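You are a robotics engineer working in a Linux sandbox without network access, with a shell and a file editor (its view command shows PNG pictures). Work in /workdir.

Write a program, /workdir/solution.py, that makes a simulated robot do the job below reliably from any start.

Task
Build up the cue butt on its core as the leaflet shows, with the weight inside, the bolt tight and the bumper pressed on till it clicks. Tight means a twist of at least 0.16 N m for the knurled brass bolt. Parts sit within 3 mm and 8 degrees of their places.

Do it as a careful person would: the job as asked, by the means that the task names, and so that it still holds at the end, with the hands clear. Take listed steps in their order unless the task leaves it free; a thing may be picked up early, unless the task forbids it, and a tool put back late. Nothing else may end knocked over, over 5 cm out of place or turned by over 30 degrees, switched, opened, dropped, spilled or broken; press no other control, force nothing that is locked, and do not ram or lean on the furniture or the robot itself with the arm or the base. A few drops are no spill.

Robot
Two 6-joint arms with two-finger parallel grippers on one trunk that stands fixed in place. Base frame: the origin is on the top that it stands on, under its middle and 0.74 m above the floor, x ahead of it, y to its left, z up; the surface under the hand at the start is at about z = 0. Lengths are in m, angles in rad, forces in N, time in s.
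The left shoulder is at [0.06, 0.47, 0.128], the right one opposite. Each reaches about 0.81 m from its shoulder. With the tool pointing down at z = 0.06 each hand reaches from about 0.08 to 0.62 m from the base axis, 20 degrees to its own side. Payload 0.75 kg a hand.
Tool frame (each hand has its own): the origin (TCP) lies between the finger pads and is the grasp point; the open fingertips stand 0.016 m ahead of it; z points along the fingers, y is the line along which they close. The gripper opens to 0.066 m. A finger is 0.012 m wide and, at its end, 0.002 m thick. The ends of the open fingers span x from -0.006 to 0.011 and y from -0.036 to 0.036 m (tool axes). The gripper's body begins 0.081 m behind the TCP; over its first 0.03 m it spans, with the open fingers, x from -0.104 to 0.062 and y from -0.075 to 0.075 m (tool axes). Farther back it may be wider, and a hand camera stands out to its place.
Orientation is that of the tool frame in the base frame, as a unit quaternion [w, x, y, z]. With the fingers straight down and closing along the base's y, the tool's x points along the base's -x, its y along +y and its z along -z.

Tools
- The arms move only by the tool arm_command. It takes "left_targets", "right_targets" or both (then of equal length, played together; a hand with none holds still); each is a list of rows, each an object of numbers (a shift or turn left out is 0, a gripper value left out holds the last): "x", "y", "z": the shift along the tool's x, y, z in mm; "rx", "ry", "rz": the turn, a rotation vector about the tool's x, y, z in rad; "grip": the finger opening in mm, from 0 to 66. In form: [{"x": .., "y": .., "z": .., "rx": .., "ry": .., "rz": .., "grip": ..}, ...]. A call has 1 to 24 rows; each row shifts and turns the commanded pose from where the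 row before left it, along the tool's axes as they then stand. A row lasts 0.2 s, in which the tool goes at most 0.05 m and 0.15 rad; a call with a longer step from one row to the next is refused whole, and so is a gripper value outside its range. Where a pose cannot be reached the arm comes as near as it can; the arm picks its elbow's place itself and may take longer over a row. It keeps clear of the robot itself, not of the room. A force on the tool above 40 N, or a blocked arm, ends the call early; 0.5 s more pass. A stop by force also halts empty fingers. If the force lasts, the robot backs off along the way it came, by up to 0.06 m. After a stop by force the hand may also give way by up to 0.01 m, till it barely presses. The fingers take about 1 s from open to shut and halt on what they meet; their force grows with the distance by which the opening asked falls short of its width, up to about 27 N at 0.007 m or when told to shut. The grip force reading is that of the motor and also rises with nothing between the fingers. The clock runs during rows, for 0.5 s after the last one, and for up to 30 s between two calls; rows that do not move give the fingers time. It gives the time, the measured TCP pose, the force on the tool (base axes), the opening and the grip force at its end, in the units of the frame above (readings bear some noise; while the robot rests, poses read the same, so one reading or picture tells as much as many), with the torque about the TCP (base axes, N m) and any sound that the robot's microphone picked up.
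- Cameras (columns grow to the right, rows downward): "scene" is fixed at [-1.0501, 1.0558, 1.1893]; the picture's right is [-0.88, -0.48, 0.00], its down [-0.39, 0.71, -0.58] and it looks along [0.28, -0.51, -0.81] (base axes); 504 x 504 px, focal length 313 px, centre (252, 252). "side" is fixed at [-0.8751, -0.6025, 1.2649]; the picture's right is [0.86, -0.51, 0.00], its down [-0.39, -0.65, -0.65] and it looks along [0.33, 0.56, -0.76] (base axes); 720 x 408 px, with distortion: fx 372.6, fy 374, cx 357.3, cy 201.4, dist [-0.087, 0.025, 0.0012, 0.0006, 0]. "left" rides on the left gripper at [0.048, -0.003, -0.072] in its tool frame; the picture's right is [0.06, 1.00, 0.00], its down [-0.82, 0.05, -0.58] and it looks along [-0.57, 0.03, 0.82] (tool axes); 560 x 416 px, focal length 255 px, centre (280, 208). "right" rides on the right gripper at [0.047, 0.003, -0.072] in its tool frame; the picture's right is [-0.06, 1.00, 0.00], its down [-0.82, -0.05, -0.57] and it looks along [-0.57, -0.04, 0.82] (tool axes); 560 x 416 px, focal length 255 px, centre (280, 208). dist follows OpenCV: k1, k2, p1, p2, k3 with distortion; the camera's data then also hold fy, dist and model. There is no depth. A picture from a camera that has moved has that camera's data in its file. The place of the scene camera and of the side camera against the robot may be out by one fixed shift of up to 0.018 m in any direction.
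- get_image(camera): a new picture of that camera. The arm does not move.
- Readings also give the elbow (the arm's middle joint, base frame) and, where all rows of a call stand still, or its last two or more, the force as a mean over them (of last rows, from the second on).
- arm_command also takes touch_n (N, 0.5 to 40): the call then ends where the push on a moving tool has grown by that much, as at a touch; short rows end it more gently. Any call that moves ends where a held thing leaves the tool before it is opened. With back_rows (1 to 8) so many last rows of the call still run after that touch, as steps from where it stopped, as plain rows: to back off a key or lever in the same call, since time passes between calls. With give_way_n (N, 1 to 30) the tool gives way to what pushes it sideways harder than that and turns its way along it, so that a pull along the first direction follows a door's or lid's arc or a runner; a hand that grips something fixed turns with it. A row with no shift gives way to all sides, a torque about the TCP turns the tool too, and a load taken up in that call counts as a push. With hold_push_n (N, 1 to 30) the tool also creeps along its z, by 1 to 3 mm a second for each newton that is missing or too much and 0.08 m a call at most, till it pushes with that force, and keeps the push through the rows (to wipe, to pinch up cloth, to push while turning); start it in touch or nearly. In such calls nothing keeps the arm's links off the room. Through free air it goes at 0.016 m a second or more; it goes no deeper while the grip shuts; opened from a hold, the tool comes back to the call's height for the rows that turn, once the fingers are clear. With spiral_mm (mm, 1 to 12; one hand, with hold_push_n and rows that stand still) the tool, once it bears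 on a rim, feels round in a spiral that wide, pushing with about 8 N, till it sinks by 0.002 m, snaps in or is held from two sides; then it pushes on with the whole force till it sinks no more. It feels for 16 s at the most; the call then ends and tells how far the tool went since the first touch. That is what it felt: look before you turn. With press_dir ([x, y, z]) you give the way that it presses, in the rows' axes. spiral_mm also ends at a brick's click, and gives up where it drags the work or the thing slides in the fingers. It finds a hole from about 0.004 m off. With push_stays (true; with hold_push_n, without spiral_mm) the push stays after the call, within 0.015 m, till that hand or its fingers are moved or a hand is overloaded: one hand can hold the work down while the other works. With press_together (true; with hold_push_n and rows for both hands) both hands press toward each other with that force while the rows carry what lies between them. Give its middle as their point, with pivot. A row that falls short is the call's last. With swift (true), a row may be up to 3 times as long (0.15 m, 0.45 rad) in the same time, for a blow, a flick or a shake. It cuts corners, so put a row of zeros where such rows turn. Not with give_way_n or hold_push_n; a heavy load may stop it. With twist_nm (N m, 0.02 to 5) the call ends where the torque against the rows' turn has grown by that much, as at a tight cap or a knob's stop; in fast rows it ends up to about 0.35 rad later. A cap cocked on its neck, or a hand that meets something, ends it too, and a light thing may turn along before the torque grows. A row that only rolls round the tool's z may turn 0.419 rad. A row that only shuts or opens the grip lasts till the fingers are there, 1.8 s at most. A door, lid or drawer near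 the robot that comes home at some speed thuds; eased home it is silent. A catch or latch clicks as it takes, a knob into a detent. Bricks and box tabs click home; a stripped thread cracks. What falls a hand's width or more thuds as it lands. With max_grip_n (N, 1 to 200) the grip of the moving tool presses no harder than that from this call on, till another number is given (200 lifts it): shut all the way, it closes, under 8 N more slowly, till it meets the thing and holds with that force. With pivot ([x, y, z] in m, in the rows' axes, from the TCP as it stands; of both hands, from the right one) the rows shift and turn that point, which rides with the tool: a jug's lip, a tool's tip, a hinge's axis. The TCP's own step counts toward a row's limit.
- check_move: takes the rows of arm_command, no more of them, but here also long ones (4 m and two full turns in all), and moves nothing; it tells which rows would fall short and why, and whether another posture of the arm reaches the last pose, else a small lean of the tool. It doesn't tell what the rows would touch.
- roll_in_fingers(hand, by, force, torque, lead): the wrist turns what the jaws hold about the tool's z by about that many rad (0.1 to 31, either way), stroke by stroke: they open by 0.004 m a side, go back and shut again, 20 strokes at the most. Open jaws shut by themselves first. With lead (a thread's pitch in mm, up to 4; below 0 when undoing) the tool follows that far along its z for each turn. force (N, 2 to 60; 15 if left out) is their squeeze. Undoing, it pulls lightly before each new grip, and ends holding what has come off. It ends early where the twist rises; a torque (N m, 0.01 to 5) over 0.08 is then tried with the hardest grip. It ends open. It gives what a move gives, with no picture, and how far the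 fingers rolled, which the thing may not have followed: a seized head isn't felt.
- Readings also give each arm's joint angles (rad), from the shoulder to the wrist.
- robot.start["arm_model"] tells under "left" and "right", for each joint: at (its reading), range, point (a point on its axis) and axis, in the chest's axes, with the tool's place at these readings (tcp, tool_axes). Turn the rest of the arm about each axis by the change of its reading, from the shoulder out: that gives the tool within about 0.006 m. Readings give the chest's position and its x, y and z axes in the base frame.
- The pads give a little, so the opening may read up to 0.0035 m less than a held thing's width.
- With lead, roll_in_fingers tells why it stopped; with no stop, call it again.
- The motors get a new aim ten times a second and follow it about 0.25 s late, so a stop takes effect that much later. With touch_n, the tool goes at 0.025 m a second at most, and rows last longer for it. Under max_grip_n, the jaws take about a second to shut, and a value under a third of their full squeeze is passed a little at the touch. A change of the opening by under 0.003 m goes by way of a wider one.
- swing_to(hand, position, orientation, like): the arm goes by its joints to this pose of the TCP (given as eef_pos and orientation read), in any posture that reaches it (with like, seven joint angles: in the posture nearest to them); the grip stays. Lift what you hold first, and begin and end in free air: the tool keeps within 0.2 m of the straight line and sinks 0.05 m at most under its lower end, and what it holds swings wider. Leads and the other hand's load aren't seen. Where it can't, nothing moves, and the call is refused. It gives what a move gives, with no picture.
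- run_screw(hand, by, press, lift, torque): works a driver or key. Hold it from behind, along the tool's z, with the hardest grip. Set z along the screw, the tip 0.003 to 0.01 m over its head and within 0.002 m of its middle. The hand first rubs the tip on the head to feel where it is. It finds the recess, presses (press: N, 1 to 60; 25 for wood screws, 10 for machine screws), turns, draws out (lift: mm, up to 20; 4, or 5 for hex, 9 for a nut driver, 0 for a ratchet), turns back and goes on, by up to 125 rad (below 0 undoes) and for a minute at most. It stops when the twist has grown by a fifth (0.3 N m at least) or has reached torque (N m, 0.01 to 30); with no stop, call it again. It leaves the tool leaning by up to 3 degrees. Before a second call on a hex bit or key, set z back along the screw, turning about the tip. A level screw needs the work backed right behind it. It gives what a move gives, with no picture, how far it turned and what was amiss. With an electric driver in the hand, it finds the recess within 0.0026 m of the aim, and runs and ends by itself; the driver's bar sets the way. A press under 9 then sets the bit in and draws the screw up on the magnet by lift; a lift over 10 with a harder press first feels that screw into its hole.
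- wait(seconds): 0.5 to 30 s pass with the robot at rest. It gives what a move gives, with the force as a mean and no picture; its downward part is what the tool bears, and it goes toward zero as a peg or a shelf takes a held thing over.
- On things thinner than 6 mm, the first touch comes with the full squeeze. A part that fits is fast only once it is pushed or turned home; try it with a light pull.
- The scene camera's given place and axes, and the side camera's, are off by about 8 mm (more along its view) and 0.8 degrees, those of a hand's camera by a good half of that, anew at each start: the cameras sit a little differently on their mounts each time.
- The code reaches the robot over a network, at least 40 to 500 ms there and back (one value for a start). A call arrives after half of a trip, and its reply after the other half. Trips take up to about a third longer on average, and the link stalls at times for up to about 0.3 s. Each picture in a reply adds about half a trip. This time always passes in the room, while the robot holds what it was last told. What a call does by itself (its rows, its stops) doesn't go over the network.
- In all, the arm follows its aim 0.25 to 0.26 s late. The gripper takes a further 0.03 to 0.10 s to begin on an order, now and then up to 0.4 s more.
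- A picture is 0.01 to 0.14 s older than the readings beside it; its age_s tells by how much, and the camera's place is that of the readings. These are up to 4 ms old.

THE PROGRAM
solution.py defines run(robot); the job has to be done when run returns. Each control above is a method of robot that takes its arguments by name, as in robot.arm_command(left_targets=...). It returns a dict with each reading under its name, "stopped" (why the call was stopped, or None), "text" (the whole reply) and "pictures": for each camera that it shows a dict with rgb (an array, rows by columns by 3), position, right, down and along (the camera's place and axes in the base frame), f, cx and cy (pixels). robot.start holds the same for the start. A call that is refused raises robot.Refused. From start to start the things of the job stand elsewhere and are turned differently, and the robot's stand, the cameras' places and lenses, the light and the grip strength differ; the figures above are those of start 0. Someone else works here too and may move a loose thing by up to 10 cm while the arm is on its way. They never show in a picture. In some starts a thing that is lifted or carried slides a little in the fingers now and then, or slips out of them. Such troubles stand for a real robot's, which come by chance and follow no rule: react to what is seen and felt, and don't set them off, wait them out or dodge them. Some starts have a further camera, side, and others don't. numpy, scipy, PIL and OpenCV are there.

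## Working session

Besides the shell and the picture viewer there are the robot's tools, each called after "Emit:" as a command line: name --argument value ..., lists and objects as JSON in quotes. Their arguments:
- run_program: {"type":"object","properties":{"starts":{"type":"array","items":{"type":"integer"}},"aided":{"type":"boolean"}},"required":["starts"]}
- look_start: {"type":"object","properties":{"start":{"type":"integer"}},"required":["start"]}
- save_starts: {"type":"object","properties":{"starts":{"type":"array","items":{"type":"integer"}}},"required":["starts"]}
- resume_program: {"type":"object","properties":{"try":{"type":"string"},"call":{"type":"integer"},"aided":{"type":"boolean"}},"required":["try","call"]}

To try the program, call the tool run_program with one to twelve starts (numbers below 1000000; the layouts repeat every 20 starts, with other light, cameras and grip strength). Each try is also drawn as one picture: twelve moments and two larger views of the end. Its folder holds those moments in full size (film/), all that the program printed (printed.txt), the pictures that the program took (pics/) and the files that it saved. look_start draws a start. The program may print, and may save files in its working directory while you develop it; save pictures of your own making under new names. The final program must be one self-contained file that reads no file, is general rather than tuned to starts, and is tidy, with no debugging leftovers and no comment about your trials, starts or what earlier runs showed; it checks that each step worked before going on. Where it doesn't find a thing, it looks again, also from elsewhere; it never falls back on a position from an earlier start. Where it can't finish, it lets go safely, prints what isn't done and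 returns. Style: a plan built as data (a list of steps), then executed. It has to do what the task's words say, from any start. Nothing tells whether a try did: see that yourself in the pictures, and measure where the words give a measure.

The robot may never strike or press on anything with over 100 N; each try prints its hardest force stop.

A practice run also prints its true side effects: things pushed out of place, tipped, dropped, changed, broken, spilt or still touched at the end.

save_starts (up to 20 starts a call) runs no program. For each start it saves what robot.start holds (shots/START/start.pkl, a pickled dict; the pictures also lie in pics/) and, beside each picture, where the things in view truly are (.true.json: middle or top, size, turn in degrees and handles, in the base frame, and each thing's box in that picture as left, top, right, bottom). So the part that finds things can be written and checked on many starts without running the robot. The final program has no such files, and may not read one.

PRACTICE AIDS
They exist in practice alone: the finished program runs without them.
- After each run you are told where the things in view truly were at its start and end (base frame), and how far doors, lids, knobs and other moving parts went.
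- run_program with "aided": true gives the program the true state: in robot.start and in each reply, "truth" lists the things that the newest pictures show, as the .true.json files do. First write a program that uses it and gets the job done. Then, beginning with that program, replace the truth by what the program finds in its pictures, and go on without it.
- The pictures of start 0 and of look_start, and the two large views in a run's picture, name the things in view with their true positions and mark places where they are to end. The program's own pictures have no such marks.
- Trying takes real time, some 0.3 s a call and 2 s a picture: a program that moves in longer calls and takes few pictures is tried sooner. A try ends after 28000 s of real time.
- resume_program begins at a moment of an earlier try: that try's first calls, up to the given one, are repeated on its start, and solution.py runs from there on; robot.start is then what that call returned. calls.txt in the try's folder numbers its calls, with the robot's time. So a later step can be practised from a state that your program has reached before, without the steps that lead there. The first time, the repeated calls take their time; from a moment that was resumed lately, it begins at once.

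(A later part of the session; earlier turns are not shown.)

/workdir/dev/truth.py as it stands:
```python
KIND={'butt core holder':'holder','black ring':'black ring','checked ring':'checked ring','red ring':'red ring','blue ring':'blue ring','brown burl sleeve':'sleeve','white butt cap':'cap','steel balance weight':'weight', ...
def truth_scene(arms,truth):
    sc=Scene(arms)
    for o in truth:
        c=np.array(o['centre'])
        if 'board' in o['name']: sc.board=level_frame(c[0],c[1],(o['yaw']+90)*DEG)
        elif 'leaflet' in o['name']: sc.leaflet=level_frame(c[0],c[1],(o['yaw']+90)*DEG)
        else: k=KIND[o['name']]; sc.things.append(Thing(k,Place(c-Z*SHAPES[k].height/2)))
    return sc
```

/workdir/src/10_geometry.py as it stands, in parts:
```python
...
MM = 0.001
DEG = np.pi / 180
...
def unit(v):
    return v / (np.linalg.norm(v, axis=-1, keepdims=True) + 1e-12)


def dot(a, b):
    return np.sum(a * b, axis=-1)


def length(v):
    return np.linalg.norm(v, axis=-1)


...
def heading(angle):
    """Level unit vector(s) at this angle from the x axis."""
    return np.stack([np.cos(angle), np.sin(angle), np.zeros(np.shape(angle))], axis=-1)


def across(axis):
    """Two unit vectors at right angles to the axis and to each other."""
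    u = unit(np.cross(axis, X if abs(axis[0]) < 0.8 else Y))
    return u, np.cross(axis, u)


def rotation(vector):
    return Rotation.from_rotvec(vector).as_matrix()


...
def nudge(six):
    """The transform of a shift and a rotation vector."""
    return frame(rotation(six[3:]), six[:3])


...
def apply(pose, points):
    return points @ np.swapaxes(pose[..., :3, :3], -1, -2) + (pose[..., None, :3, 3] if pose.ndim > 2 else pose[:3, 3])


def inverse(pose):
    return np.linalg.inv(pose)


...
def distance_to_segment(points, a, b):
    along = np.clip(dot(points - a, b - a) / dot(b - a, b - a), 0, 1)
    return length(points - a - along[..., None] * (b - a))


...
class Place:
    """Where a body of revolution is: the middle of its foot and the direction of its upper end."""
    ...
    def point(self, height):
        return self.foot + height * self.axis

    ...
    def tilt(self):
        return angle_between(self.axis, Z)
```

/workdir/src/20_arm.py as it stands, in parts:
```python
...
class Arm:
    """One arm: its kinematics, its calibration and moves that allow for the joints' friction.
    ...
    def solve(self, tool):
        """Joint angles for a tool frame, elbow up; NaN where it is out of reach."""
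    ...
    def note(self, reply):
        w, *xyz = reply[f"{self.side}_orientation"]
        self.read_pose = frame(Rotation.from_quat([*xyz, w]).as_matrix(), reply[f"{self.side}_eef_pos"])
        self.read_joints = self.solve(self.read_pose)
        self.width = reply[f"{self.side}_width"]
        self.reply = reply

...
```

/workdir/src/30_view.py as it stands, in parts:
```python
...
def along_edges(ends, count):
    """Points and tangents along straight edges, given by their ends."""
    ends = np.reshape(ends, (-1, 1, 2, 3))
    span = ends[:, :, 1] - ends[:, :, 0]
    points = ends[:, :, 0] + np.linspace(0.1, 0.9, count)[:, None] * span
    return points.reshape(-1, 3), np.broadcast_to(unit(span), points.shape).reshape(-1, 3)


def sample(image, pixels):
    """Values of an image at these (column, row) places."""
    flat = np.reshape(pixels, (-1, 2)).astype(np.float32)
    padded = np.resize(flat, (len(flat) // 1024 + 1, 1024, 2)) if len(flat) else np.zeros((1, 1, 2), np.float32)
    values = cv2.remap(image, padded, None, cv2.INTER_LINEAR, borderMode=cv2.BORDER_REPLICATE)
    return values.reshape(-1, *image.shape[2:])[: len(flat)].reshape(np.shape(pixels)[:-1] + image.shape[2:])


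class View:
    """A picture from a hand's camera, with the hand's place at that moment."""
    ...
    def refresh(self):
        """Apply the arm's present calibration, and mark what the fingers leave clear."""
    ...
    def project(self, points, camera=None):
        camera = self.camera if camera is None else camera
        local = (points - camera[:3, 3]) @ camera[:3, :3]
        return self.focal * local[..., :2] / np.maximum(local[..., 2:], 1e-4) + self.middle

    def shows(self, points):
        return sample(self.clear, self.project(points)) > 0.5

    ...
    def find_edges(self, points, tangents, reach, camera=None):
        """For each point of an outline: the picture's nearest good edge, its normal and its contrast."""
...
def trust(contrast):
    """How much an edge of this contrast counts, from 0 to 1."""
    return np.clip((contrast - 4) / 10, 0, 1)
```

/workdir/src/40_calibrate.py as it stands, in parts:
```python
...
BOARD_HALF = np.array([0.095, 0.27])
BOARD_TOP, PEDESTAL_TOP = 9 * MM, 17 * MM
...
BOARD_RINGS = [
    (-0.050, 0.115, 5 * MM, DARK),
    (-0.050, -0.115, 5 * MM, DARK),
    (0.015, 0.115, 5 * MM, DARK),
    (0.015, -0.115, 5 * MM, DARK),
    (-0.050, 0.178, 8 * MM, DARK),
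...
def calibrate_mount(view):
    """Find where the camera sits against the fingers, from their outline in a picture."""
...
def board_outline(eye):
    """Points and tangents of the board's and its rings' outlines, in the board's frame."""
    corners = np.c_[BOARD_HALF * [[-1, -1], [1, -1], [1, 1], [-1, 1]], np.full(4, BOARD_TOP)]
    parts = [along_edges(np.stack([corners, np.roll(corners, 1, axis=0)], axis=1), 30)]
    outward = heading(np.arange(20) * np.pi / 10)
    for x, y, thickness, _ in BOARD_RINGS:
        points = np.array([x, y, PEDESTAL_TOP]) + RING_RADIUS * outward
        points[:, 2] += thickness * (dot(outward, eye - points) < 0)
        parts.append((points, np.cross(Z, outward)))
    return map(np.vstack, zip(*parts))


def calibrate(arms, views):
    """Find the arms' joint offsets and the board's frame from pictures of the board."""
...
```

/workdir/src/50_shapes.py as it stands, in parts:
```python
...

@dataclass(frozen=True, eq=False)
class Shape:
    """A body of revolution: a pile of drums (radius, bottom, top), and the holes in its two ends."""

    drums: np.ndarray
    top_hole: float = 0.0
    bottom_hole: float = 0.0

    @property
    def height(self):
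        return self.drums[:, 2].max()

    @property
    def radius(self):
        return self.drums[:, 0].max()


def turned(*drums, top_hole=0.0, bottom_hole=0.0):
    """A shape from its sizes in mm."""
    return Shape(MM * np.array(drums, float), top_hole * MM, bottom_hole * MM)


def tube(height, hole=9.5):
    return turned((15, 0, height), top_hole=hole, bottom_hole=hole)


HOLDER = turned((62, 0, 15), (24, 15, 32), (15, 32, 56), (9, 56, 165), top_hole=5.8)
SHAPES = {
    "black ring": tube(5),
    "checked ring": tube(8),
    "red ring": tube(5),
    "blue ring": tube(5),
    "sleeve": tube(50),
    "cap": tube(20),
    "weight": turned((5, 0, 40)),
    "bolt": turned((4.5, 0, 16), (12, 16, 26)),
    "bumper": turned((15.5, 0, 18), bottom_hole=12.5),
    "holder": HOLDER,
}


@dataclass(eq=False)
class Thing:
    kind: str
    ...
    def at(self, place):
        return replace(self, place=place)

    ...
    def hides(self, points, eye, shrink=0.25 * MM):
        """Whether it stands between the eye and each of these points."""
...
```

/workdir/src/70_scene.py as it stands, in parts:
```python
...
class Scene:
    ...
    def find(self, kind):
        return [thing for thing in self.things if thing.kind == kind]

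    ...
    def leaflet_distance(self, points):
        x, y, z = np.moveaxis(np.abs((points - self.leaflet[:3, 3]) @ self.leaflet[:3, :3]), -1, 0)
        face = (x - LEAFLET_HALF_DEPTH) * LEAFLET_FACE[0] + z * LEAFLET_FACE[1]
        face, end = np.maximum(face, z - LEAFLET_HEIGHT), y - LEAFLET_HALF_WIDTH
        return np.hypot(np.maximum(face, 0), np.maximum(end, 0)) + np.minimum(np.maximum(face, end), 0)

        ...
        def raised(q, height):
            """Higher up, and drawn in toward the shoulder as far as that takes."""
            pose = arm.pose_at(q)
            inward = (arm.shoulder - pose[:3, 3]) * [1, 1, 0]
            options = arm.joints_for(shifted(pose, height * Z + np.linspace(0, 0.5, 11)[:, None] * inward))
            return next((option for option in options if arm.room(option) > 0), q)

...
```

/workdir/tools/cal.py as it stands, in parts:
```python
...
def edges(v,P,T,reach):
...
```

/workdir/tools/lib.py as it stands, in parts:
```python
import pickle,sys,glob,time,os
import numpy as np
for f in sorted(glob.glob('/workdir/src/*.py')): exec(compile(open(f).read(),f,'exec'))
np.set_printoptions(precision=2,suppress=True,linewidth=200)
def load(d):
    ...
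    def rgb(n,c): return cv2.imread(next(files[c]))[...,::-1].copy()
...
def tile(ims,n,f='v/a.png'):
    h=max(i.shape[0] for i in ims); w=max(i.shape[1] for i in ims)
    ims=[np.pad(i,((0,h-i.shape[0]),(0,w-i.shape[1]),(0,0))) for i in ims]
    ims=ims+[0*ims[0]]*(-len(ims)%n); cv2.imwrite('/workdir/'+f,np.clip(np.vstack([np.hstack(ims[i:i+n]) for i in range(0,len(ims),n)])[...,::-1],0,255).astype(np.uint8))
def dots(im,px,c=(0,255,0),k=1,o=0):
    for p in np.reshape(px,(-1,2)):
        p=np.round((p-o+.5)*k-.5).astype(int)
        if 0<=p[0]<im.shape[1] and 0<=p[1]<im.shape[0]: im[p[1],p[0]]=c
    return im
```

```bash
cd /workdir; python - <<'E'
import pickle,cv2,numpy as np
for r in('004','005'):
    L=[e for e in pickle.load(open(f'runs/{r}_start2/log.pkl','rb')) if e['kind']=='pic']; print(r,[(i,e['cam'][0],e['tag']) for i,e in enumerate(L)])
L=[e for e in pickle.load(open(f'runs/005_start2/log.pkl','rb')) if e['kind']=='pic']
ims=[cv2.putText(e['res']['pictures'][e['cam']]['rgb'][:240,130:430,::-1].copy(),str(i),(5,20),0,.7,(0,0,255),2) for i,e in enumerate(L)]
ims+=[0*ims[0]]*(-len(ims)%6)
cv2.imwrite('v/a.png',np.vstack([np.hstack(ims[i:i+6]) for i in range(0,len(ims),6)]))
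E
```

```text
004 [(0, 'l', None), (1, 'l', None), (2, 'l', None), (3, 'l', None), (4, 'l', None), (5, 'l', None), (6, 'l', None), (7, 'l', None), (8, 'l', None), (9, 'l', None), (10, 'l', None), (11, 'l', None), (12, 'l', None), (13, 'l', None), (14, 'l', None), (15, 'l', None), (16, 'l', None), (17, 'l', None), (18, 'l', None), (19, 'l', None), (20, 'r', None)]
005 [(0, 'l', 'core'), (1, 'l', 'core'), (2, 'l', 'core'), (3, 'l', 'core'), (4, 'l', 'core'), (5, 'l', 'core'), (6, 'l', 'core'), (7, 'l', 'core'), (8, 'l', 'core'), (9, 'l', 'core'), (10, 'l', 'sleeve'), (11, 'l', 'sleeve'), (12, 'l', 'weight'), (13, 'l', 'weight'), (14, 'l', 'red'), (15, 'l', 'red'), (16, 'l', 'checked'), (17, 'l', 'checked'), (18, 'l', 'bumper'), (19, 'l', 'bumper'), (20, 'r', 'bolt'), (21, 'r', 'bolt'), (22, 'r', 'black'), (23, 'r', 'black'), (24, 'r', 'board'), (25, 'r', 'board'), (26, 'r', 'board'), (27, 'r', 'board'), (28, 'r', 'board'), (29, 'r', 'board'), (30, 'r', 'board'), (31, 'r', 'board')]
```

View /workdir/v/a.png

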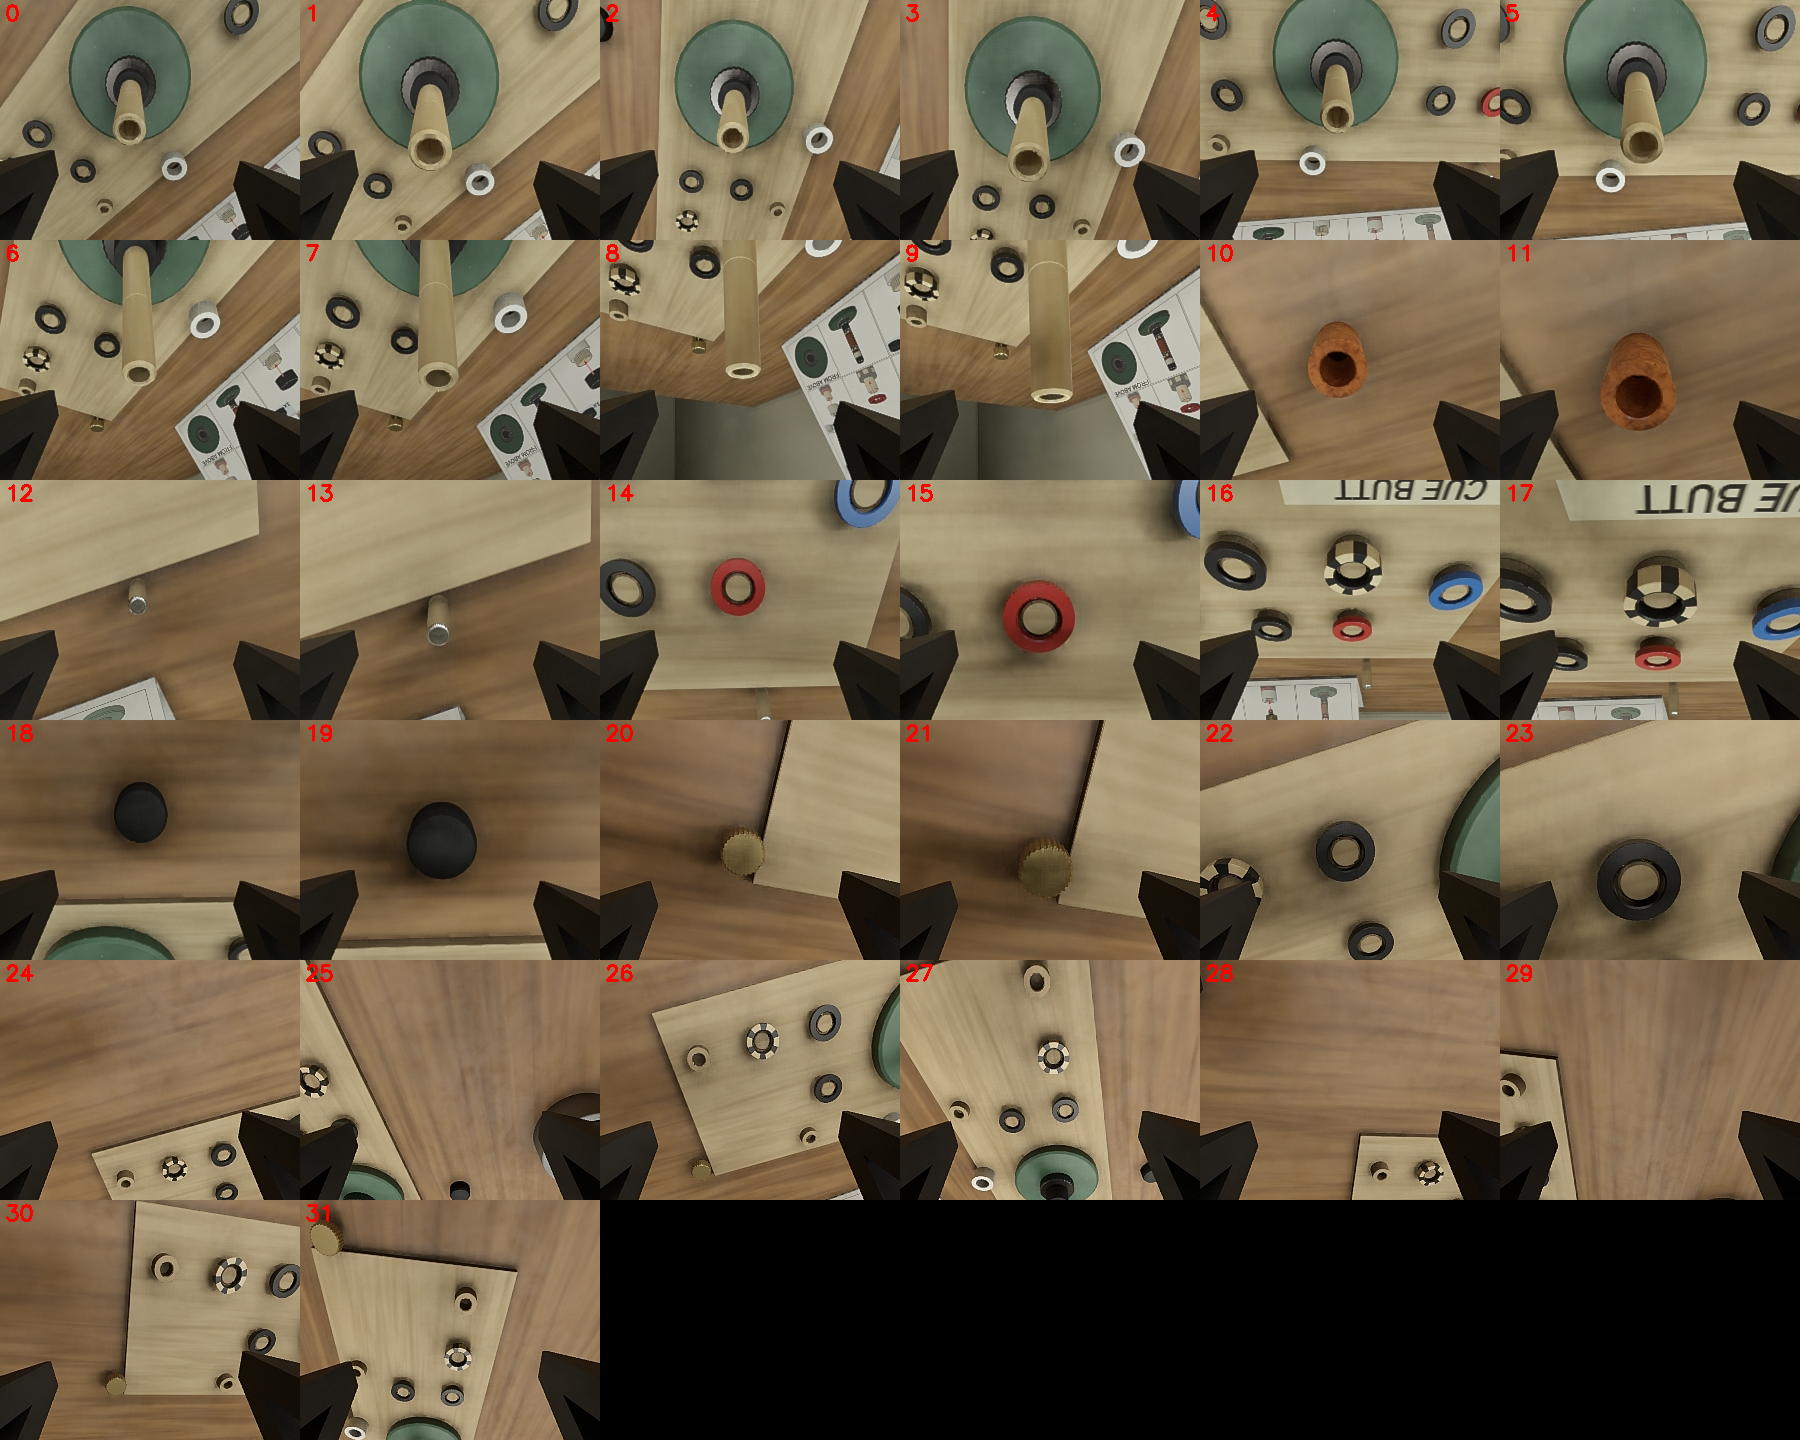

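```bash
cd /workdir; cat >> tools/lib.py <<'E'
def load_old(d):
    log=pickle.load(open(d+'/log.pkl','rb'))
    class R: start=log[0]['res']
    arms={s:Arm(R,s) for s in('left','right')}; views=[]
    for c in arms: v=View(arms[c],R.start['pictures'][c]); v.tag=None; views.append(v)
    for e in log:
        if e['kind']=='pic':
            a=arms[e['cam']]; a.note(e['last']); v=View(a,e['res']['pictures'][e['cam']]); v.tag=e['tag']; views.append(v)
    return list(arms.values()),views,R.start['truth']
exec(open('/workdir/dev/truth.py').read())
def unwrap(v,place,rs,z,n=90):
    u,w=across(place.axis); d=unit((v.eye-place.foot)-dot(v.eye-place.foot,place.axis)*place.axis); e=np.cross(place.axis,d)
    a=np.arange(n)*2*np.pi/n; P=place.point(z)+rs[:,None,None]*(np.cos(a)[:,None]*d+np.sin(a)[:,None]*e)
    return sample(v.rgb,v.project(P))
E
cat > tools/t5.py <<'E'
from lib import *
# bundle with a free board model
D=[]
for s in (2,8,12):
    log,arms,views,truth=load(f'runs/009_start{s}'); out,B,A=pickle.load(open(f'v/m{s}.pkl','rb'))
    for a in arms: calibrate_mount([v for v in views if v.arm is a][0])
    for v,o in zip(views,out):
        v.refresh()
        if o['good']>70 and o['good']>.55*o['all'] and (not v.tag or v.tag[0]=='rand'): D.append([v,o['G']@v.arm.mount,s])
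def model(x,eye):
    hx,hy=BOARD_HALF+x[:2]; c=np.c_[np.array([hx,hy])*[[-1,-1],[1,-1],[1,1],[-1,1]],np.full(4,BOARD_TOP+x[2])]
    P,T=along_edges(np.stack([c,np.roll(c,1,0)],1),30); near=dot(np.cross(Z,T),eye-P)>0; K=np.where(near,1,0); P=[P];T=[T];K=[K]
    o=heading(np.arange(24)*np.pi/12)
    for i,(a,b,h,_) in enumerate(BOARD_RINGS):
        m=np.array([a+x[8+2*i],b+x[9+2*i],PEDESTAL_TOP]); near=dot(o,eye-m-.015*o)>0
        P+=[m+(.015+x[3])*o+h*Z,m+(.015+x[4])*o+x[5]*Z,m+(.01+x[6])*o+(h+x[7])*Z]; T+=[np.cross(Z,o)]*3; K+=[np.where(near,3,2),np.where(near,4,-1),np.where(dot(o,eye-m)>0,5,6)]
    return np.vstack(P),np.vstack(T),np.concatenate(K)
x=np.zeros(24)
for it,reach in enumerate((2,1.5,1.5,1.2)):
    H=np.eye(24)/.003**2; g=-x/.003**2; R=[]
    for d in D:
        v,cam,s=d; P,T,K=model(x,cam[:3,3]); f,n,c=v.find_edges(P,T,reach,cam); w=trust(c)*sample(v.clear,v.project(P,cam))*(K>=0)*(length(P-cam[:3,3])<.4)
        res=lambda y,z:dot(v.project(model(y,cam[:3,3])[0],cam@nudge(z))-f,n)
        r=res(x,np.zeros(6)); Jx=np.array([res(x+1e-5*e,np.zeros(6))-r for e in np.eye(24)]).T/1e-5; Jz=np.array([res(x,1e-5*e)-r for e in np.eye(6)]).T/1e-5
        R.append(np.c_[K,r,w]); w=w/(1+(r/.4)**2)*np.isin(K,(0,2,5)) *1+w/(1+(r/.4)**2)*np.isin(K,(4,6))*.05; A=Jz.T*w@Jz+np.eye(6)*1e3; d[1]=cam@nudge(-np.linalg.solve(A,Jz.T*w@r))
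        S=Jx-Jz@np.linalg.solve(A,Jz.T*w@Jx); rr=r-Jz@np.linalg.solve(A,Jz.T*w@r); H+=S.T*w@S; g-=S.T*w@rr
    H[3,3]+=1e14; H[8:,8:]+=np.eye(16)*1e8; x=x+np.linalg.solve(H,g); R=np.vstack(R)
    print(x/MM); print([(k,int(R[R[:,0]==k,2].sum()),round(np.median(R[(R[:,0]==k)&(R[:,2]>.5),1]),2),round(np.median(abs(R[(R[:,0]==k)&(R[:,2]>.5),1])),2)) for k in range(7)])
E
python tools/t5.py 2>&1 | sed 's/np.float64//g' | tail -4
```

```text
[-0.82 -1.24 -0.13  0.    0.11 -0.51  0.03 -0.17  0.19  0.21  0.13 -0.14 -0.16  0.11 -0.18 -0.05  0.3  -0.25  0.21  0.28 -0.17 -0.19  0.13 -0.52]
[(0, 6598, (-0.21), (0.22)), (1, 361, (-0.78), (0.78)), (2, 8907, (0.16), (0.22)), (3, 6348, (0.55), (0.55)), (4, 6281, (0.1), (0.38)), (5, 7434, (0.01), (0.36)), (6, 7664, (-0.22), (0.37))]
[-0.95 -1.45 -0.1   0.    0.17 -0.41  0.03 -0.2   0.25  0.22  0.17 -0.14 -0.18  0.1  -0.21 -0.05  0.36 -0.34  0.26  0.34 -0.19 -0.26  0.17 -0.67]
[(0, 6560, (-0.22), (0.22)), (1, 251, (-0.67), (0.67)), (2, 8839, (0.16), (0.21)), (3, 6124, (0.5), (0.51)), (4, 5986, (0.15), (0.31)), (5, 6876, (0.07), (0.28)), (6, 7048, (-0.19), (0.32))]
```

```bash
cd /workdir; python - <<'E'
s=open('src/50_shapes.py').read()
a=s.index('@dataclass(frozen=True, eq=False)\nclass Shape'); b=s.index('@dataclass(eq=False)\nclass Thing')
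s=s[:a]+'''@dataclass(frozen=True, eq=False)
class Shape:
    """A body of revolution: a pile of drums (radius, bottom, top) and further rims (radius, height)."""

    drums: np.ndarray
    rims: np.ndarray

    @property
    def height(self):
        return max([*self.drums[:, 2], *self.rims[:, 1]])

    @property
    def radius(self):
        return self.drums[:, 0].max()


def turned(*drums, rims=()):
    """A shape from its sizes in mm."""
    return Shape(MM * np.array(drums, float), MM * np.reshape(rims, (-1, 2)))


def tube(height):
    return turned((15, 0, height), rims=[(10, 0), (10, height)])


SHAPES = {
    "black ring": tube(5),
    "checked ring": tube(8),
    "red ring": tube(5),
    "blue ring": tube(5),
    "sleeve": tube(50),
    "cap": tube(20),
    "weight": turned((5, 0, 40)),
    "bolt": turned((4.5, 0, 16), (12, 16, 26)),
    "bumper": turned((15.5, 0, 18), rims=[(12.5, 0)]),
    "holder": turned((62, 0, 13), (24, 13, 32), (15, 32, 56), (9, 56, 163.5), rims=[(7.5, 165), (6.0, 165)]),
}


'''+s[b:]
open('src/50_shapes.py','w').write(s)
s=open('src/40_calibrate.py').read()
s=s.replace("""    parts = [along_edges(np.stack([corners, np.roll(corners, 1, axis=0)], axis=1), 30)]
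""","""    points, tangents = along_edges(np.stack([corners, np.roll(corners, 1, axis=0)], axis=1), 30)
    sharp = dot(np.cross(Z, tangents), eye - points) < 0  # the side under the edge does not show
    parts = [(points, tangents * sharp[:, None])]
""")
open('src/40_calibrate.py','w').write(s)
E
cat > src/60_fit.py <<'E'


# ------------------------------------------------------------------------------ measuring things


def outline(thing, view, blockers=()):
    """Points and tangents of those of a thing's edges that a view shows."""
    place, shape = thing.place, thing.shape
    scale = view.focal / length(thing.middle - view.eye)
    points, tangents = [], []
    for radius, height in [*shape.drums[:, :2], *shape.drums[:, ::2], *shape.rims]:
        spokes = thing.spokes(int(np.clip(1.6 * radius * scale, 8, 48)))
        points.append(place.point(height) + radius * spokes)
        tangents.append(np.cross(place.axis, spokes))
    aside = np.cross(place.axis, view.eye - place.foot)
    for radius, bottom, top in shape.drums[shape.drums[:, 0] < length(aside)]:
        near = radius / length(aside)
        count = int(np.clip((top - bottom) * length(aside) * scale**2 / view.focal / 4, 1, 24))
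        heights = bottom + (top - bottom) * (np.arange(count)[:, None] + 0.5) / count
        for side in (1, -1):
            spoke = near * unit(np.cross(aside, place.axis)) + side * np.sqrt(1 - near**2) * unit(aside)
            points.append(place.point(heights) + radius * spoke)
            tangents.append(np.tile(place.axis, (count, 1)))
    points, tangents = np.vstack(points), np.vstack(tangents)
    shown = visible(points, view, [thing], 0.2 * MM) & visible(points, view, blockers, -1 * MM)
    return points[shown], tangents[shown]


def visible(points, view, blockers, shrink=0.0):
    shown = view.shows(points)
    for blocker in blockers:
        shown &= ~blocker.hides(points, view.eye, shrink)
    return shown


def fit(thing, views, spread, blockers=(), reaches=(6, 4, 3, 2, 1.5, 1.5)):
    """Move a thing till its outline lies on the pictures' edges.

    The spread says how far it may be from where it is thought to be: sideways, in height, in tilt.
    """
    stiffness = np.repeat(spread, [2, 1, 3]) ** -2.0
    moved = np.zeros(6)
    for reach in reaches:
        matrix, pull = np.diag(stiffness), -stiffness * moved
        for view in views:
            points, tangents = outline(thing, view, blockers)
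            found, normals, contrast = view.find_edges(points, tangents, reach)
            pixels = view.project(points + 1e-5 * np.array([0 * X, X, Y, Z])[:, None])
            slope = dot(pixels[1:] - pixels[0], normals).T / 1e-5
            slope = np.hstack([slope, np.cross(points - thing.middle, slope)])
            miss = dot(found - pixels[0], normals)
            weights = trust(contrast) / (1 + (3 * miss / reach) ** 2) * min(1, 60 / (len(points) + 1)) / 0.5**2
            matrix, pull = matrix + slope.T * weights @ slope, pull + slope.T * weights @ miss
        step = np.linalg.solve(matrix, pull)
        moved += step
        axis = rotation(step[3:]) @ thing.place.axis
        thing = thing.at(Place(thing.middle + step[:3] - axis * thing.shape.height / 2, axis))
    return thing


def agreement(thing, view, blockers=()):
    """The share of a thing's outline that lies on an edge of the picture, and the number of its points."""
    points, tangents = outline(thing, view, blockers)
    found, _, contrast = view.find_edges(points, tangents, 2)
    on_edge = np.exp(-0.5 * (length(found - view.project(points)) / 0.8) ** 2) * trust(contrast)
    return on_edge.sum() / (len(points) + 4), len(points)
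E
cat >> tools/lib.py <<'E'
def show(thing,v,size=110,k=3,blockers=(),mark=True):
    c=v.project(thing.middle); o=np.round(c-size/2).astype(int); im=cv2.getRectSubPix(v.rgb,(size,size),tuple(map(float,o+(size-1)/2))); im=cv2.resize(im,None,fx=k,fy=k,interpolation=cv2.INTER_CUBIC)
    im=255*(np.clip(im,0,255)/255)**.75
    if mark:
        px=v.project(outline(thing,v,blockers)[0])
        for d in((0,0),(1/k,0),(0,1/k),(1/k,1/k)): dots(im,px+d,(0,255,0),k,o)
    return im
E
cat > tools/t6.py <<'E'
from lib import *
arms,views,truth=load_old('runs/005_start2')
for a,v in zip(arms,views): calibrate_mount(v)
for v in views: v.refresh()
B=calibrate(arms,views); pickle.dump([(a.offset,a.slack,a.mount) for a in arms]+[B],open('v/c5.pkl','wb'))
sc=truth_scene(arms,truth); D=B@inverse(sc.board); print([a.offset/DEG for a in arms],D[:3,3])
ims=[]
for i,k in((11,'sleeve'),(13,'weight'),(15,'red ring'),(17,'checked ring'),(19,'bumper'),(21,'bolt'),(23,'black ring'),(7,'cap'),(3,'holder'),(7,'holder'),(9,'holder'),(31,'bolt')):
    v=views[i+2]; t0=min(sc.find(k),key=lambda t:length(v.project(t.middle)-[280,130])).moved(D); t=fit(t0,[v],(.02,.001,.01)); print(k,(t.middle-t0.middle)/MM,round(t.place.tilt/DEG,2),np.round(agreement(t,v),2))
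    if k=='holder':
        tt=t; im=show(Thing('cap',t.place.raised(.15)),v,mark=False); c=v.project(t.place.point(.16)); dots(im,v.project(outline(t,v)[0]),(0,255,0),3,np.round(c-55).astype(int))
    else: im=show(t,v)
    ims.append(im)
tile(ims,4)
E
python tools/t6.py
```

```text
Traceback (most recent call last):
  File "/workdir/tools/t6.py", line 2, in <module>
    arms,views,truth=load_old('runs/005_start2')
                     ~~~~~~~~^^^^^^^^^^^^^^^^^^^
  File "/workdir/tools/lib.py", line 33, in load_old
    arms={s:Arm(R,s) for s in('left','right')}; views=[]
            ~~~^^^^^
  File "/workdir/src/20_arm.py", line 26, in __init__
    self.given_mount = inverse(self.read_pose) @ camera_frame(robot.start["pictures"][side])
                                                              ~~~~~~~~~~~^^^^^^^^^^^^
KeyError: 'pictures'
```

View /workdir/v/a.png

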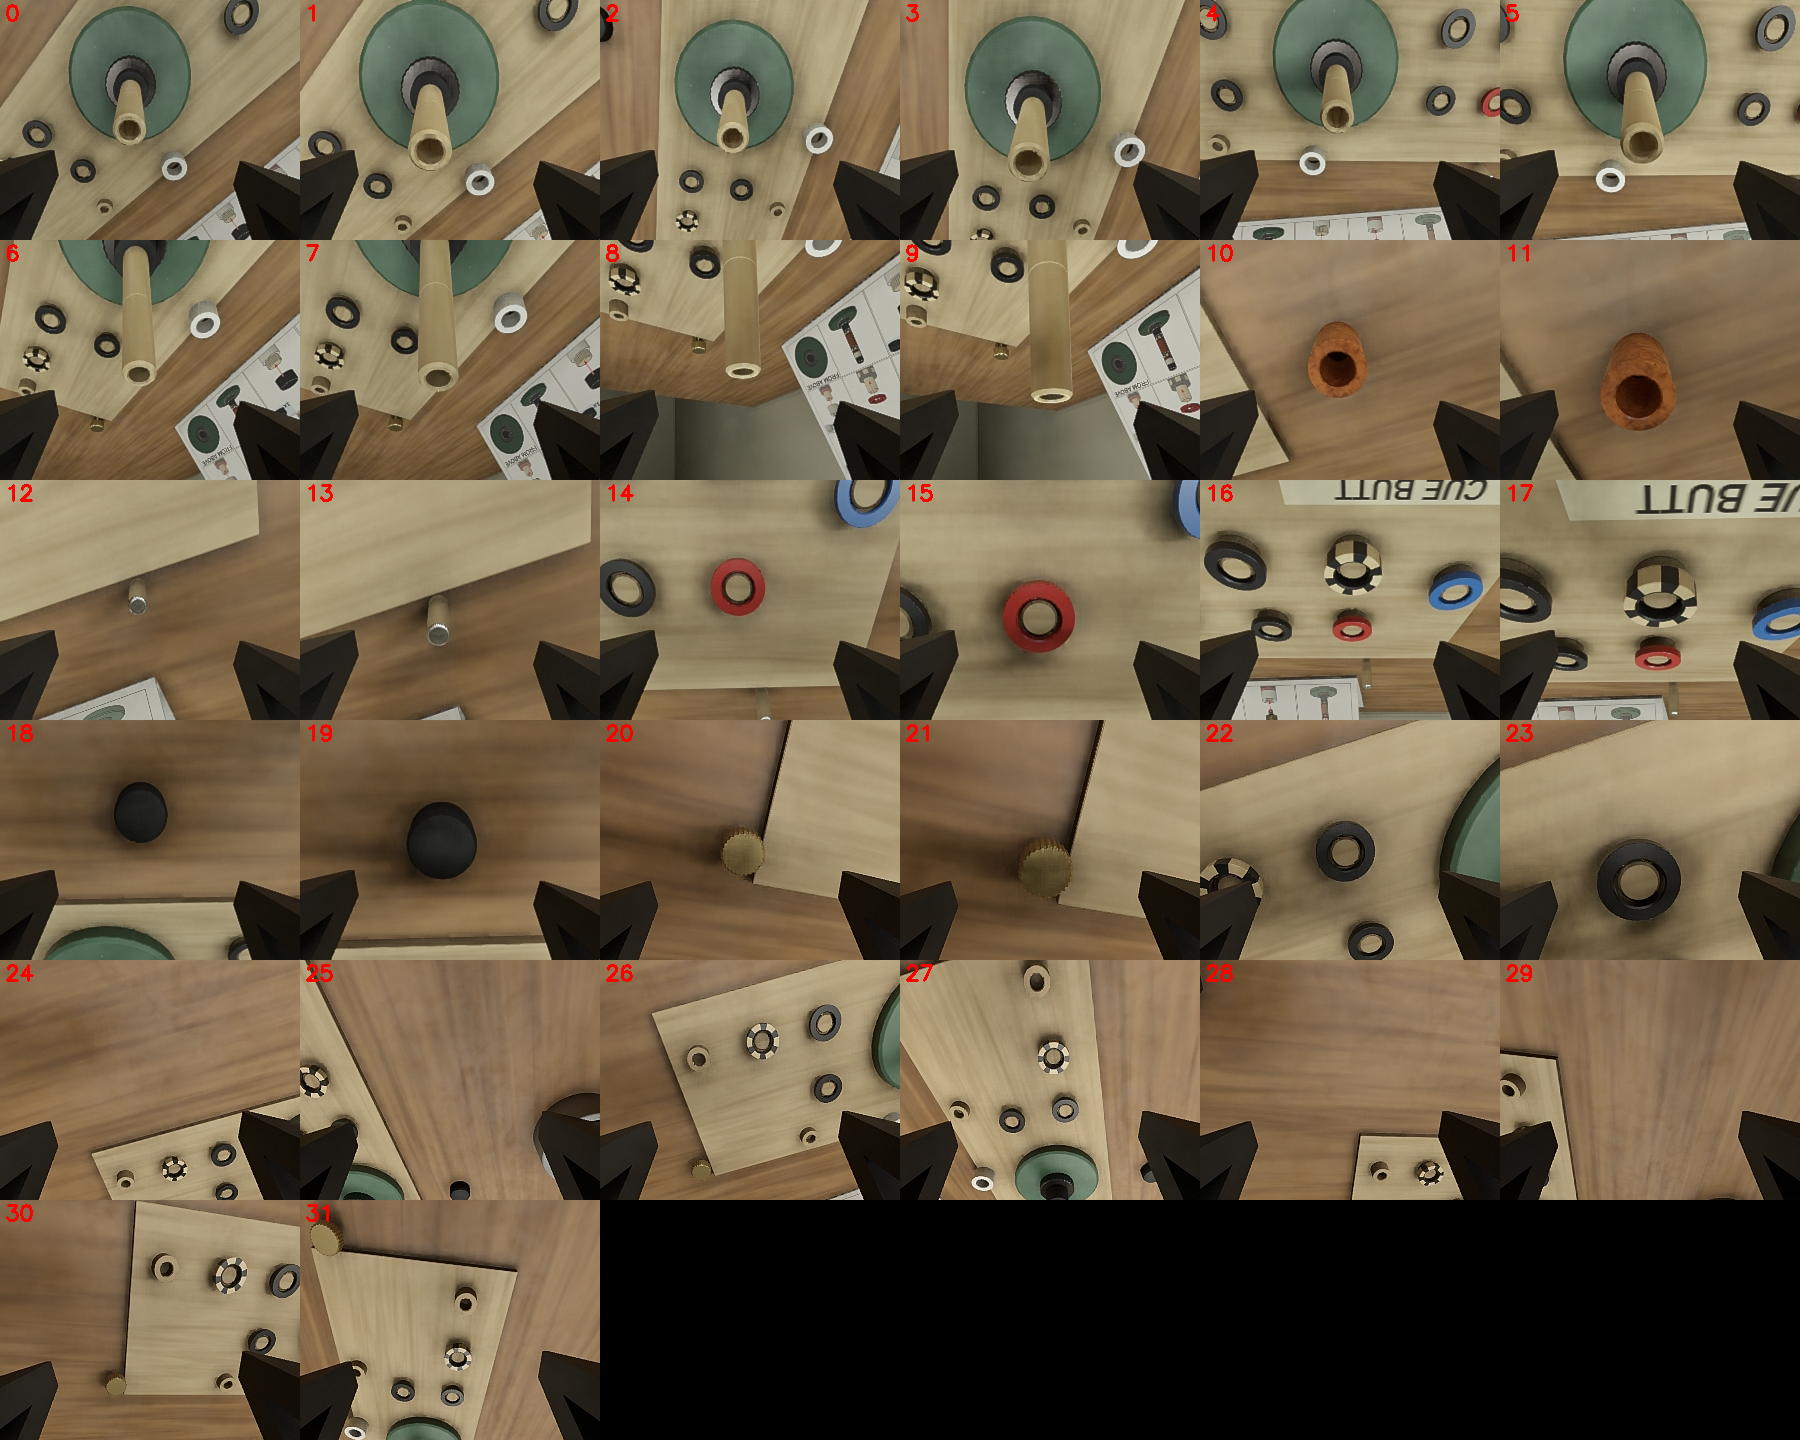

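```bash
cd /workdir; rm v/a.png; sed -i "s|    class R: start=log\[0\]\['res'\]\n    arms={s:Arm(R,s) for s in('left','right')}; views=\[\]\$|XX|" tools/lib.py; python - <<'E'
s=open('tools/lib.py').read()
i=s.index('def load_old'); s=s[:i]+s[i:].replace("class R: start=log[0]['res']","class R: start={**pickle.load(open('/workdir/shots/2/start.pkl','rb')),**log[0]['res']}",1)
s=s.replace("import numpy as np\n","import numpy as np\nif os.path.exists('/workdir/v/a.png'): os.remove('/workdir/v/a.png')\n",1)
open('tools/lib.py','w').write(s)
E
python tools/t6.py
```

```text
[array([-0.83,  0.25,  0.08,  2.71,  1.04,  1.46]), array([-1.92,  0.  , -0.37,  4.54,  1.92, -2.57])] [-0.  0.  0.]
sleeve [-0.36  0.49  1.47] 0.6 [  0.66 115.  ]
weight [ 0.14  0.56 -1.04] 0.6 [ 0.61 39.  ]
red ring [-0.31  0.51  1.45] 0.21 [  0.67 106.  ]
checked ring [-2.43  0.02  1.75] 0.69 [  0.71 114.  ]
bumper [ 0.64  0.3  -4.9 ] 1.2 [ 0.65 72.  ]
bolt [ 0.12 -0.22 -1.78] 0.33 [ 0.34 58.  ]
black ring [-1.07  0.12  1.16] 0.29 [  0.74 114.  ]
cap [-0.65  1.42  1.12] 0.21 [ 0.67 47.  ]
holder [0.99 0.14 0.47] 0.2 [  0.73 214.  ]
holder [0.73 0.66 0.73] 0.42 [  0.71 118.  ]
holder [1.   1.02 0.64] 0.69 [ 0.72 89.  ]
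bolt [-0.31 -0.17 -0.78] 0.24 [ 0.46 28.  ]
```

View /workdir/v/a.png

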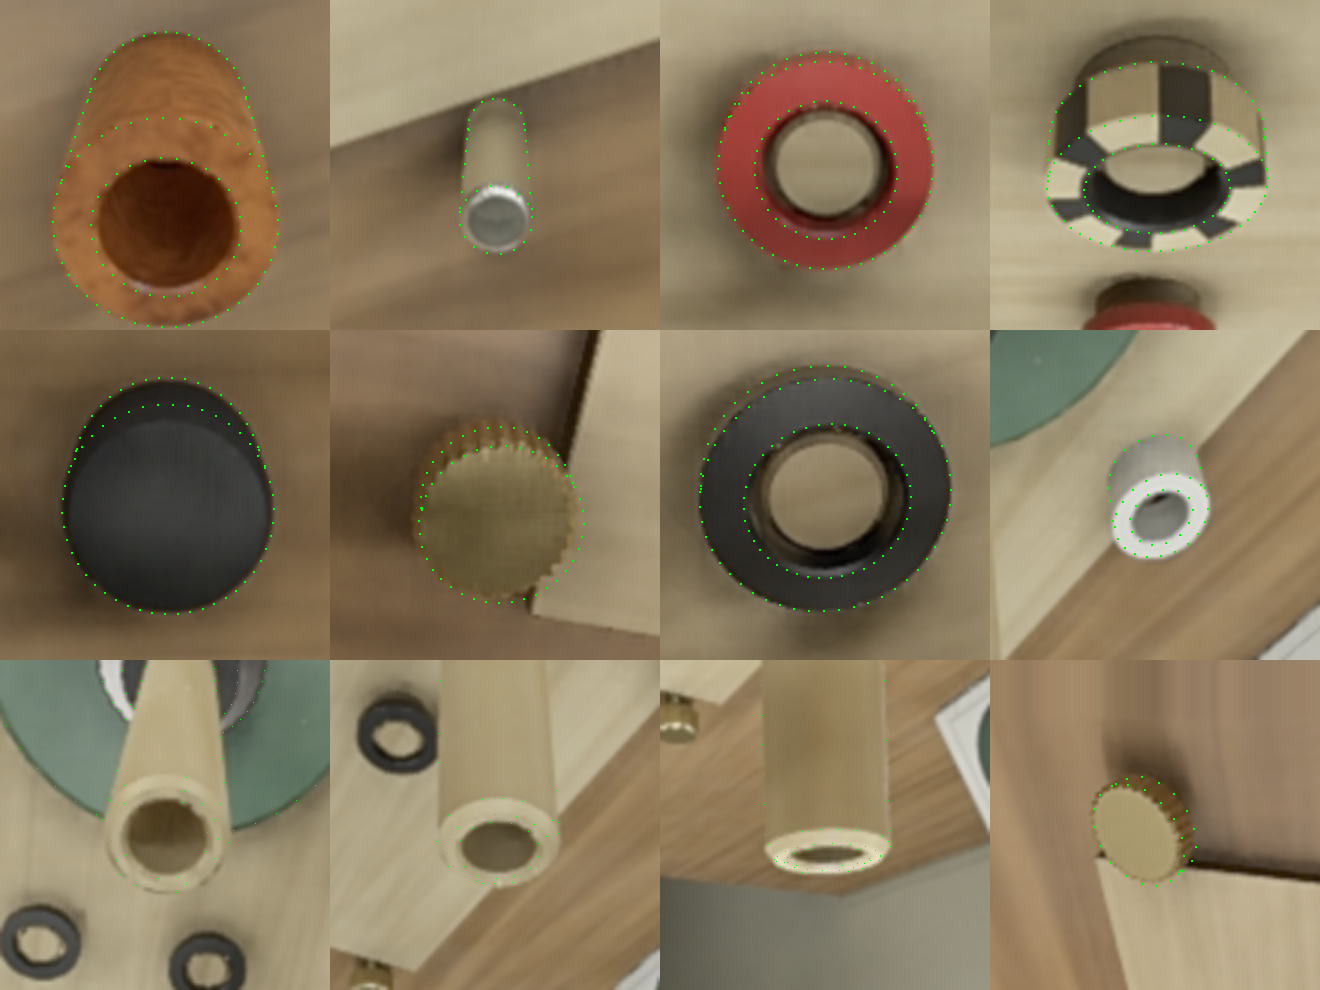

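```bash
cd /workdir; cat >> src/60_fit.py <<'E'


def coat(thing, view, blockers=()):
    """Points well inside the faces of a thing that a view shows."""
    spokes, points = thing.spokes(12), []
    for radius, bottom, top in thing.shape.drums:
        facing = spokes[dot(spokes, unit(view.eye - thing.middle)) > 0.35]
        points += [thing.place.point(bottom + share * (top - bottom)) + radius * facing for share in (0.25, 0.5, 0.75)]
        points += [thing.place.point(height) + 0.82 * radius * spokes for height in (bottom, top)]
    points = np.vstack(points)
    return points[visible(points, view, [thing], 0.2 * MM) & visible(points, view, blockers)]
E
cat > tools/t7.py <<'E'
from lib import *
for s in sys.argv[1:]:
    log,arms,views,truth=load(f'runs/006_start{s}')
    for a in arms: calibrate_mount([v for v in views if v.arm is a][0])
    for v in views: v.refresh()
    B=calibrate(arms,views); pickle.dump([(a.offset,a.slack,a.mount) for a in arms]+[B],open(f'v/c006_{s}.pkl','wb'))
E
cat >> tools/lib.py <<'E'
def load_cal(s,run='006'):
    log,arms,views,truth=load(f'runs/{run}_start{s}'); *C,B=pickle.load(open(f'v/c{run}_{s}.pkl','rb'))
    for a,c in zip(arms,C): a.offset,a.slack,a.mount=c
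    for v in views: v.refresh()
    T=[o for l in truth.values() for o in l]; sc=truth_scene(arms,T); D=B@inverse(sc.board)
    sc.things=[t.moved(D) for t in sc.things]; sc.board=B; sc.leaflet=D@sc.leaflet
    for t,o in zip(sc.things,[o for o in T if o['name'] in KIND]): t.true_tilt=o['tilt']
    return arms,views,sc
E
python tools/t7.py 0 1 3 4 5 & python tools/t7.py 6 7 8 9 10; wait
cat > tools/t8.py <<'E'
from lib import *
C={}; M=np.array([[1/3,1/3,1/3],[1,-1,0],[0,1,-1]])
for s in (0,1,3,4,5,6,7,8,9,10):
    arms,views,sc=load_cal(s); g=np.mgrid[-.085:.086:.01,-.26:.27:.01,.009:.01].reshape(3,-1).T; P=apply(sc.board,g); Pt=apply(sc.board,g*[1,1,0]+[.2,0,0]); Pt=Pt[sc.leaflet_distance(Pt)>.02]
    for a in arms:
        vs=[v for v in views if v.arm is a]
        W=[np.median(np.log(sample(v.rgb,v.project(P[v.shows(P)]))+5),0) for v in vs if v.shows(P).sum()>200]; w=np.median(W,0); print(s,a.side,M@w,np.std(np.array(W)@M.T,0),end=' | ' if a.sign>0 else '\n')
        for v in vs:
            if v.shows(Pt).sum()>50: C.setdefault('table',[]).append(M@(np.median(np.log(sample(v.rgb,v.project(Pt[v.shows(Pt)]))+5),0)-w))
            Pl=apply(sc.leaflet,np.array([[-.0965*(1-k),y,.265*k] for k in np.linspace(.1,.9,9) for y in np.linspace(-.19,.19,12)]))
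            if v.shows(Pl).sum()>50: C.setdefault('paper',[]).append(M@(np.median(np.log(sample(v.rgb,v.project(Pl[v.shows(Pl)]))+5),0)-w))
            for t in sc.things:
                if t.true_tilt>3 or length(t.middle-v.eye)>.5: continue
                p=coat(t,v,[u for u in sc.things if u is not t])
                if len(p)<12: continue
                t=fit(t,[v],(.003,.0005,.01),reaches=(3,2,1.5)); p=coat(t,v)
                if agreement(t,v)[0]>.4 and len(p)>10: C.setdefault(t.kind,[]).append(M@(np.median(np.log(sample(v.rgb,v.project(p))+5),0)-w))
for k,c in C.items(): print('%-13s'%k,len(c),*np.percentile(c,[3,50,97],axis=0).T)
E
python tools/t8.py
```

```text
0 left [5.12 0.08 0.24] [0.04 0.   0.01] | 0 right [5.02 0.08 0.19] [0.05 0.   0.01]
1 left [4.91 0.08 0.24] [0.02 0.   0.01] | 1 right [4.92 0.08 0.2 ] [0.06 0.   0.01]
3 left [5.06 0.12 0.25] [0.03 0.   0.01] | 3 right [5.1  0.11 0.33] [0.05 0.   0.01]
4 left [5.02 0.15 0.26] [0.05 0.   0.01] | 4 right [5.04 0.14 0.25] [0.05 0.   0.01]
5 left [4.94 0.1  0.27] [0.05 0.   0.01] | 5 right [4.97 0.09 0.23] [0.07 0.   0.01]
6 left [4.92 0.13 0.27] [0.07 0.   0.01] | 6 right [5.04 0.16 0.26] [0.04 0.   0.01]
7 left [4.92 0.09 0.25] [0.08 0.   0.01] | 7 right [5.13 0.05 0.2 ] [0.04 0.   0.01]
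8 left [4.77 0.15 0.27] [0.04 0.   0.01] | 8 right [5.   0.07 0.24] [0.07 0.01 0.01]
9 left [5.12 0.13 0.26] [0.03 0.01 0.01] | 9 right [5.22 0.11 0.23] [0.06 0.   0.01]
10 left [5.   0.07 0.24] [0.09 0.   0.01] | 10 right [4.97 0.13 0.24] [0.04 0.   0.  ]
table         220 [-0.5  -0.33 -0.11] [0.06 0.13 0.16] [-0.02  0.1   0.16]
red ring      87 [-0.67 -0.39  0.07] [0.22 0.59 0.89] [-0.22 -0.13  0.  ]
blue ring     71 [-0.46 -0.19  0.15] [-0.55 -0.37 -0.21] [-0.65 -0.54 -0.39]
black ring    368 [-1.26 -0.82 -0.21] [-0.11 -0.06  0.03] [-0.24 -0.14  0.01]
weight        85 [-0.73 -0.21  0.15] [-0.05  0.    0.11] [-0.17 -0.04  0.08]
bolt          75 [-0.71 -0.28  0.33] [-0.06  0.02  0.13] [-0.09  0.14  0.38]
holder        135 [-1.44 -0.92 -0.1 ] [-0.24 -0.09  0.05] [-0.14  0.01  0.2 ]
checked ring  149 [-0.8  -0.34  0.07] [-0.08 -0.02  0.07] [-0.16 -0.07  0.15]
sleeve        66 [-0.87 -0.42  0.26] [0.02 0.35 0.49] [-0.2   0.26  0.42]
bumper        63 [-1.58 -1.19 -0.91] [-0.1  -0.03  0.08] [-0.21 -0.11  0.05]
paper         109 [0.07 0.21 0.35] [-0.1  -0.08 -0.06] [-0.21 -0.18 -0.15]
cap           60 [-0.12  0.29  0.44] [-0.1  -0.08 -0.03] [-0.22 -0.18 -0.11]
```

```bash
cd /workdir; cat > tools/t9.py <<'E'
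from lib import *
M=np.array([[1/3,1/3,1/3],[1,-1,0],[0,1,-1]]); ims=[]
for s,i in ((0,8),(5,20),(8,17),(10,21),(7,17),(4,15)):
    arms,views,sc=load_cal(s); g=np.mgrid[-.085:.086:.01,-.26:.27:.01,.009:.01].reshape(3,-1).T; P=apply(sc.board,g); v=views[i]
    w=np.median([np.median(np.log(sample(u.rgb,u.project(P[u.shows(P)]))+5),0) for u in views if u.arm is v.arm and u.shows(P).sum()>200],0)
    F=(np.log(cv2.GaussianBlur(v.rgb,(0,0),.8)+5)-w)@M.T
    d=distance_to_segment(F[...,1:],np.array([0,0]),np.array([.16,.14]))
    Fb=(np.log(cv2.medianBlur(v.rgb.astype(np.uint8),41).astype(np.float32)+5)-w)@M.T
    l=length((F-Fb)*[.2,1,1])
    im=np.dstack([d/.12,l/.12,np.minimum(d,l)/.12])*255*v.clear[...,None]
    ims+=[np.hstack([v.rgb[:330,80:480],im[:330,80:480]])]
tile(ims,2)
E
python tools/t9.py
```

```text
(no output)
```

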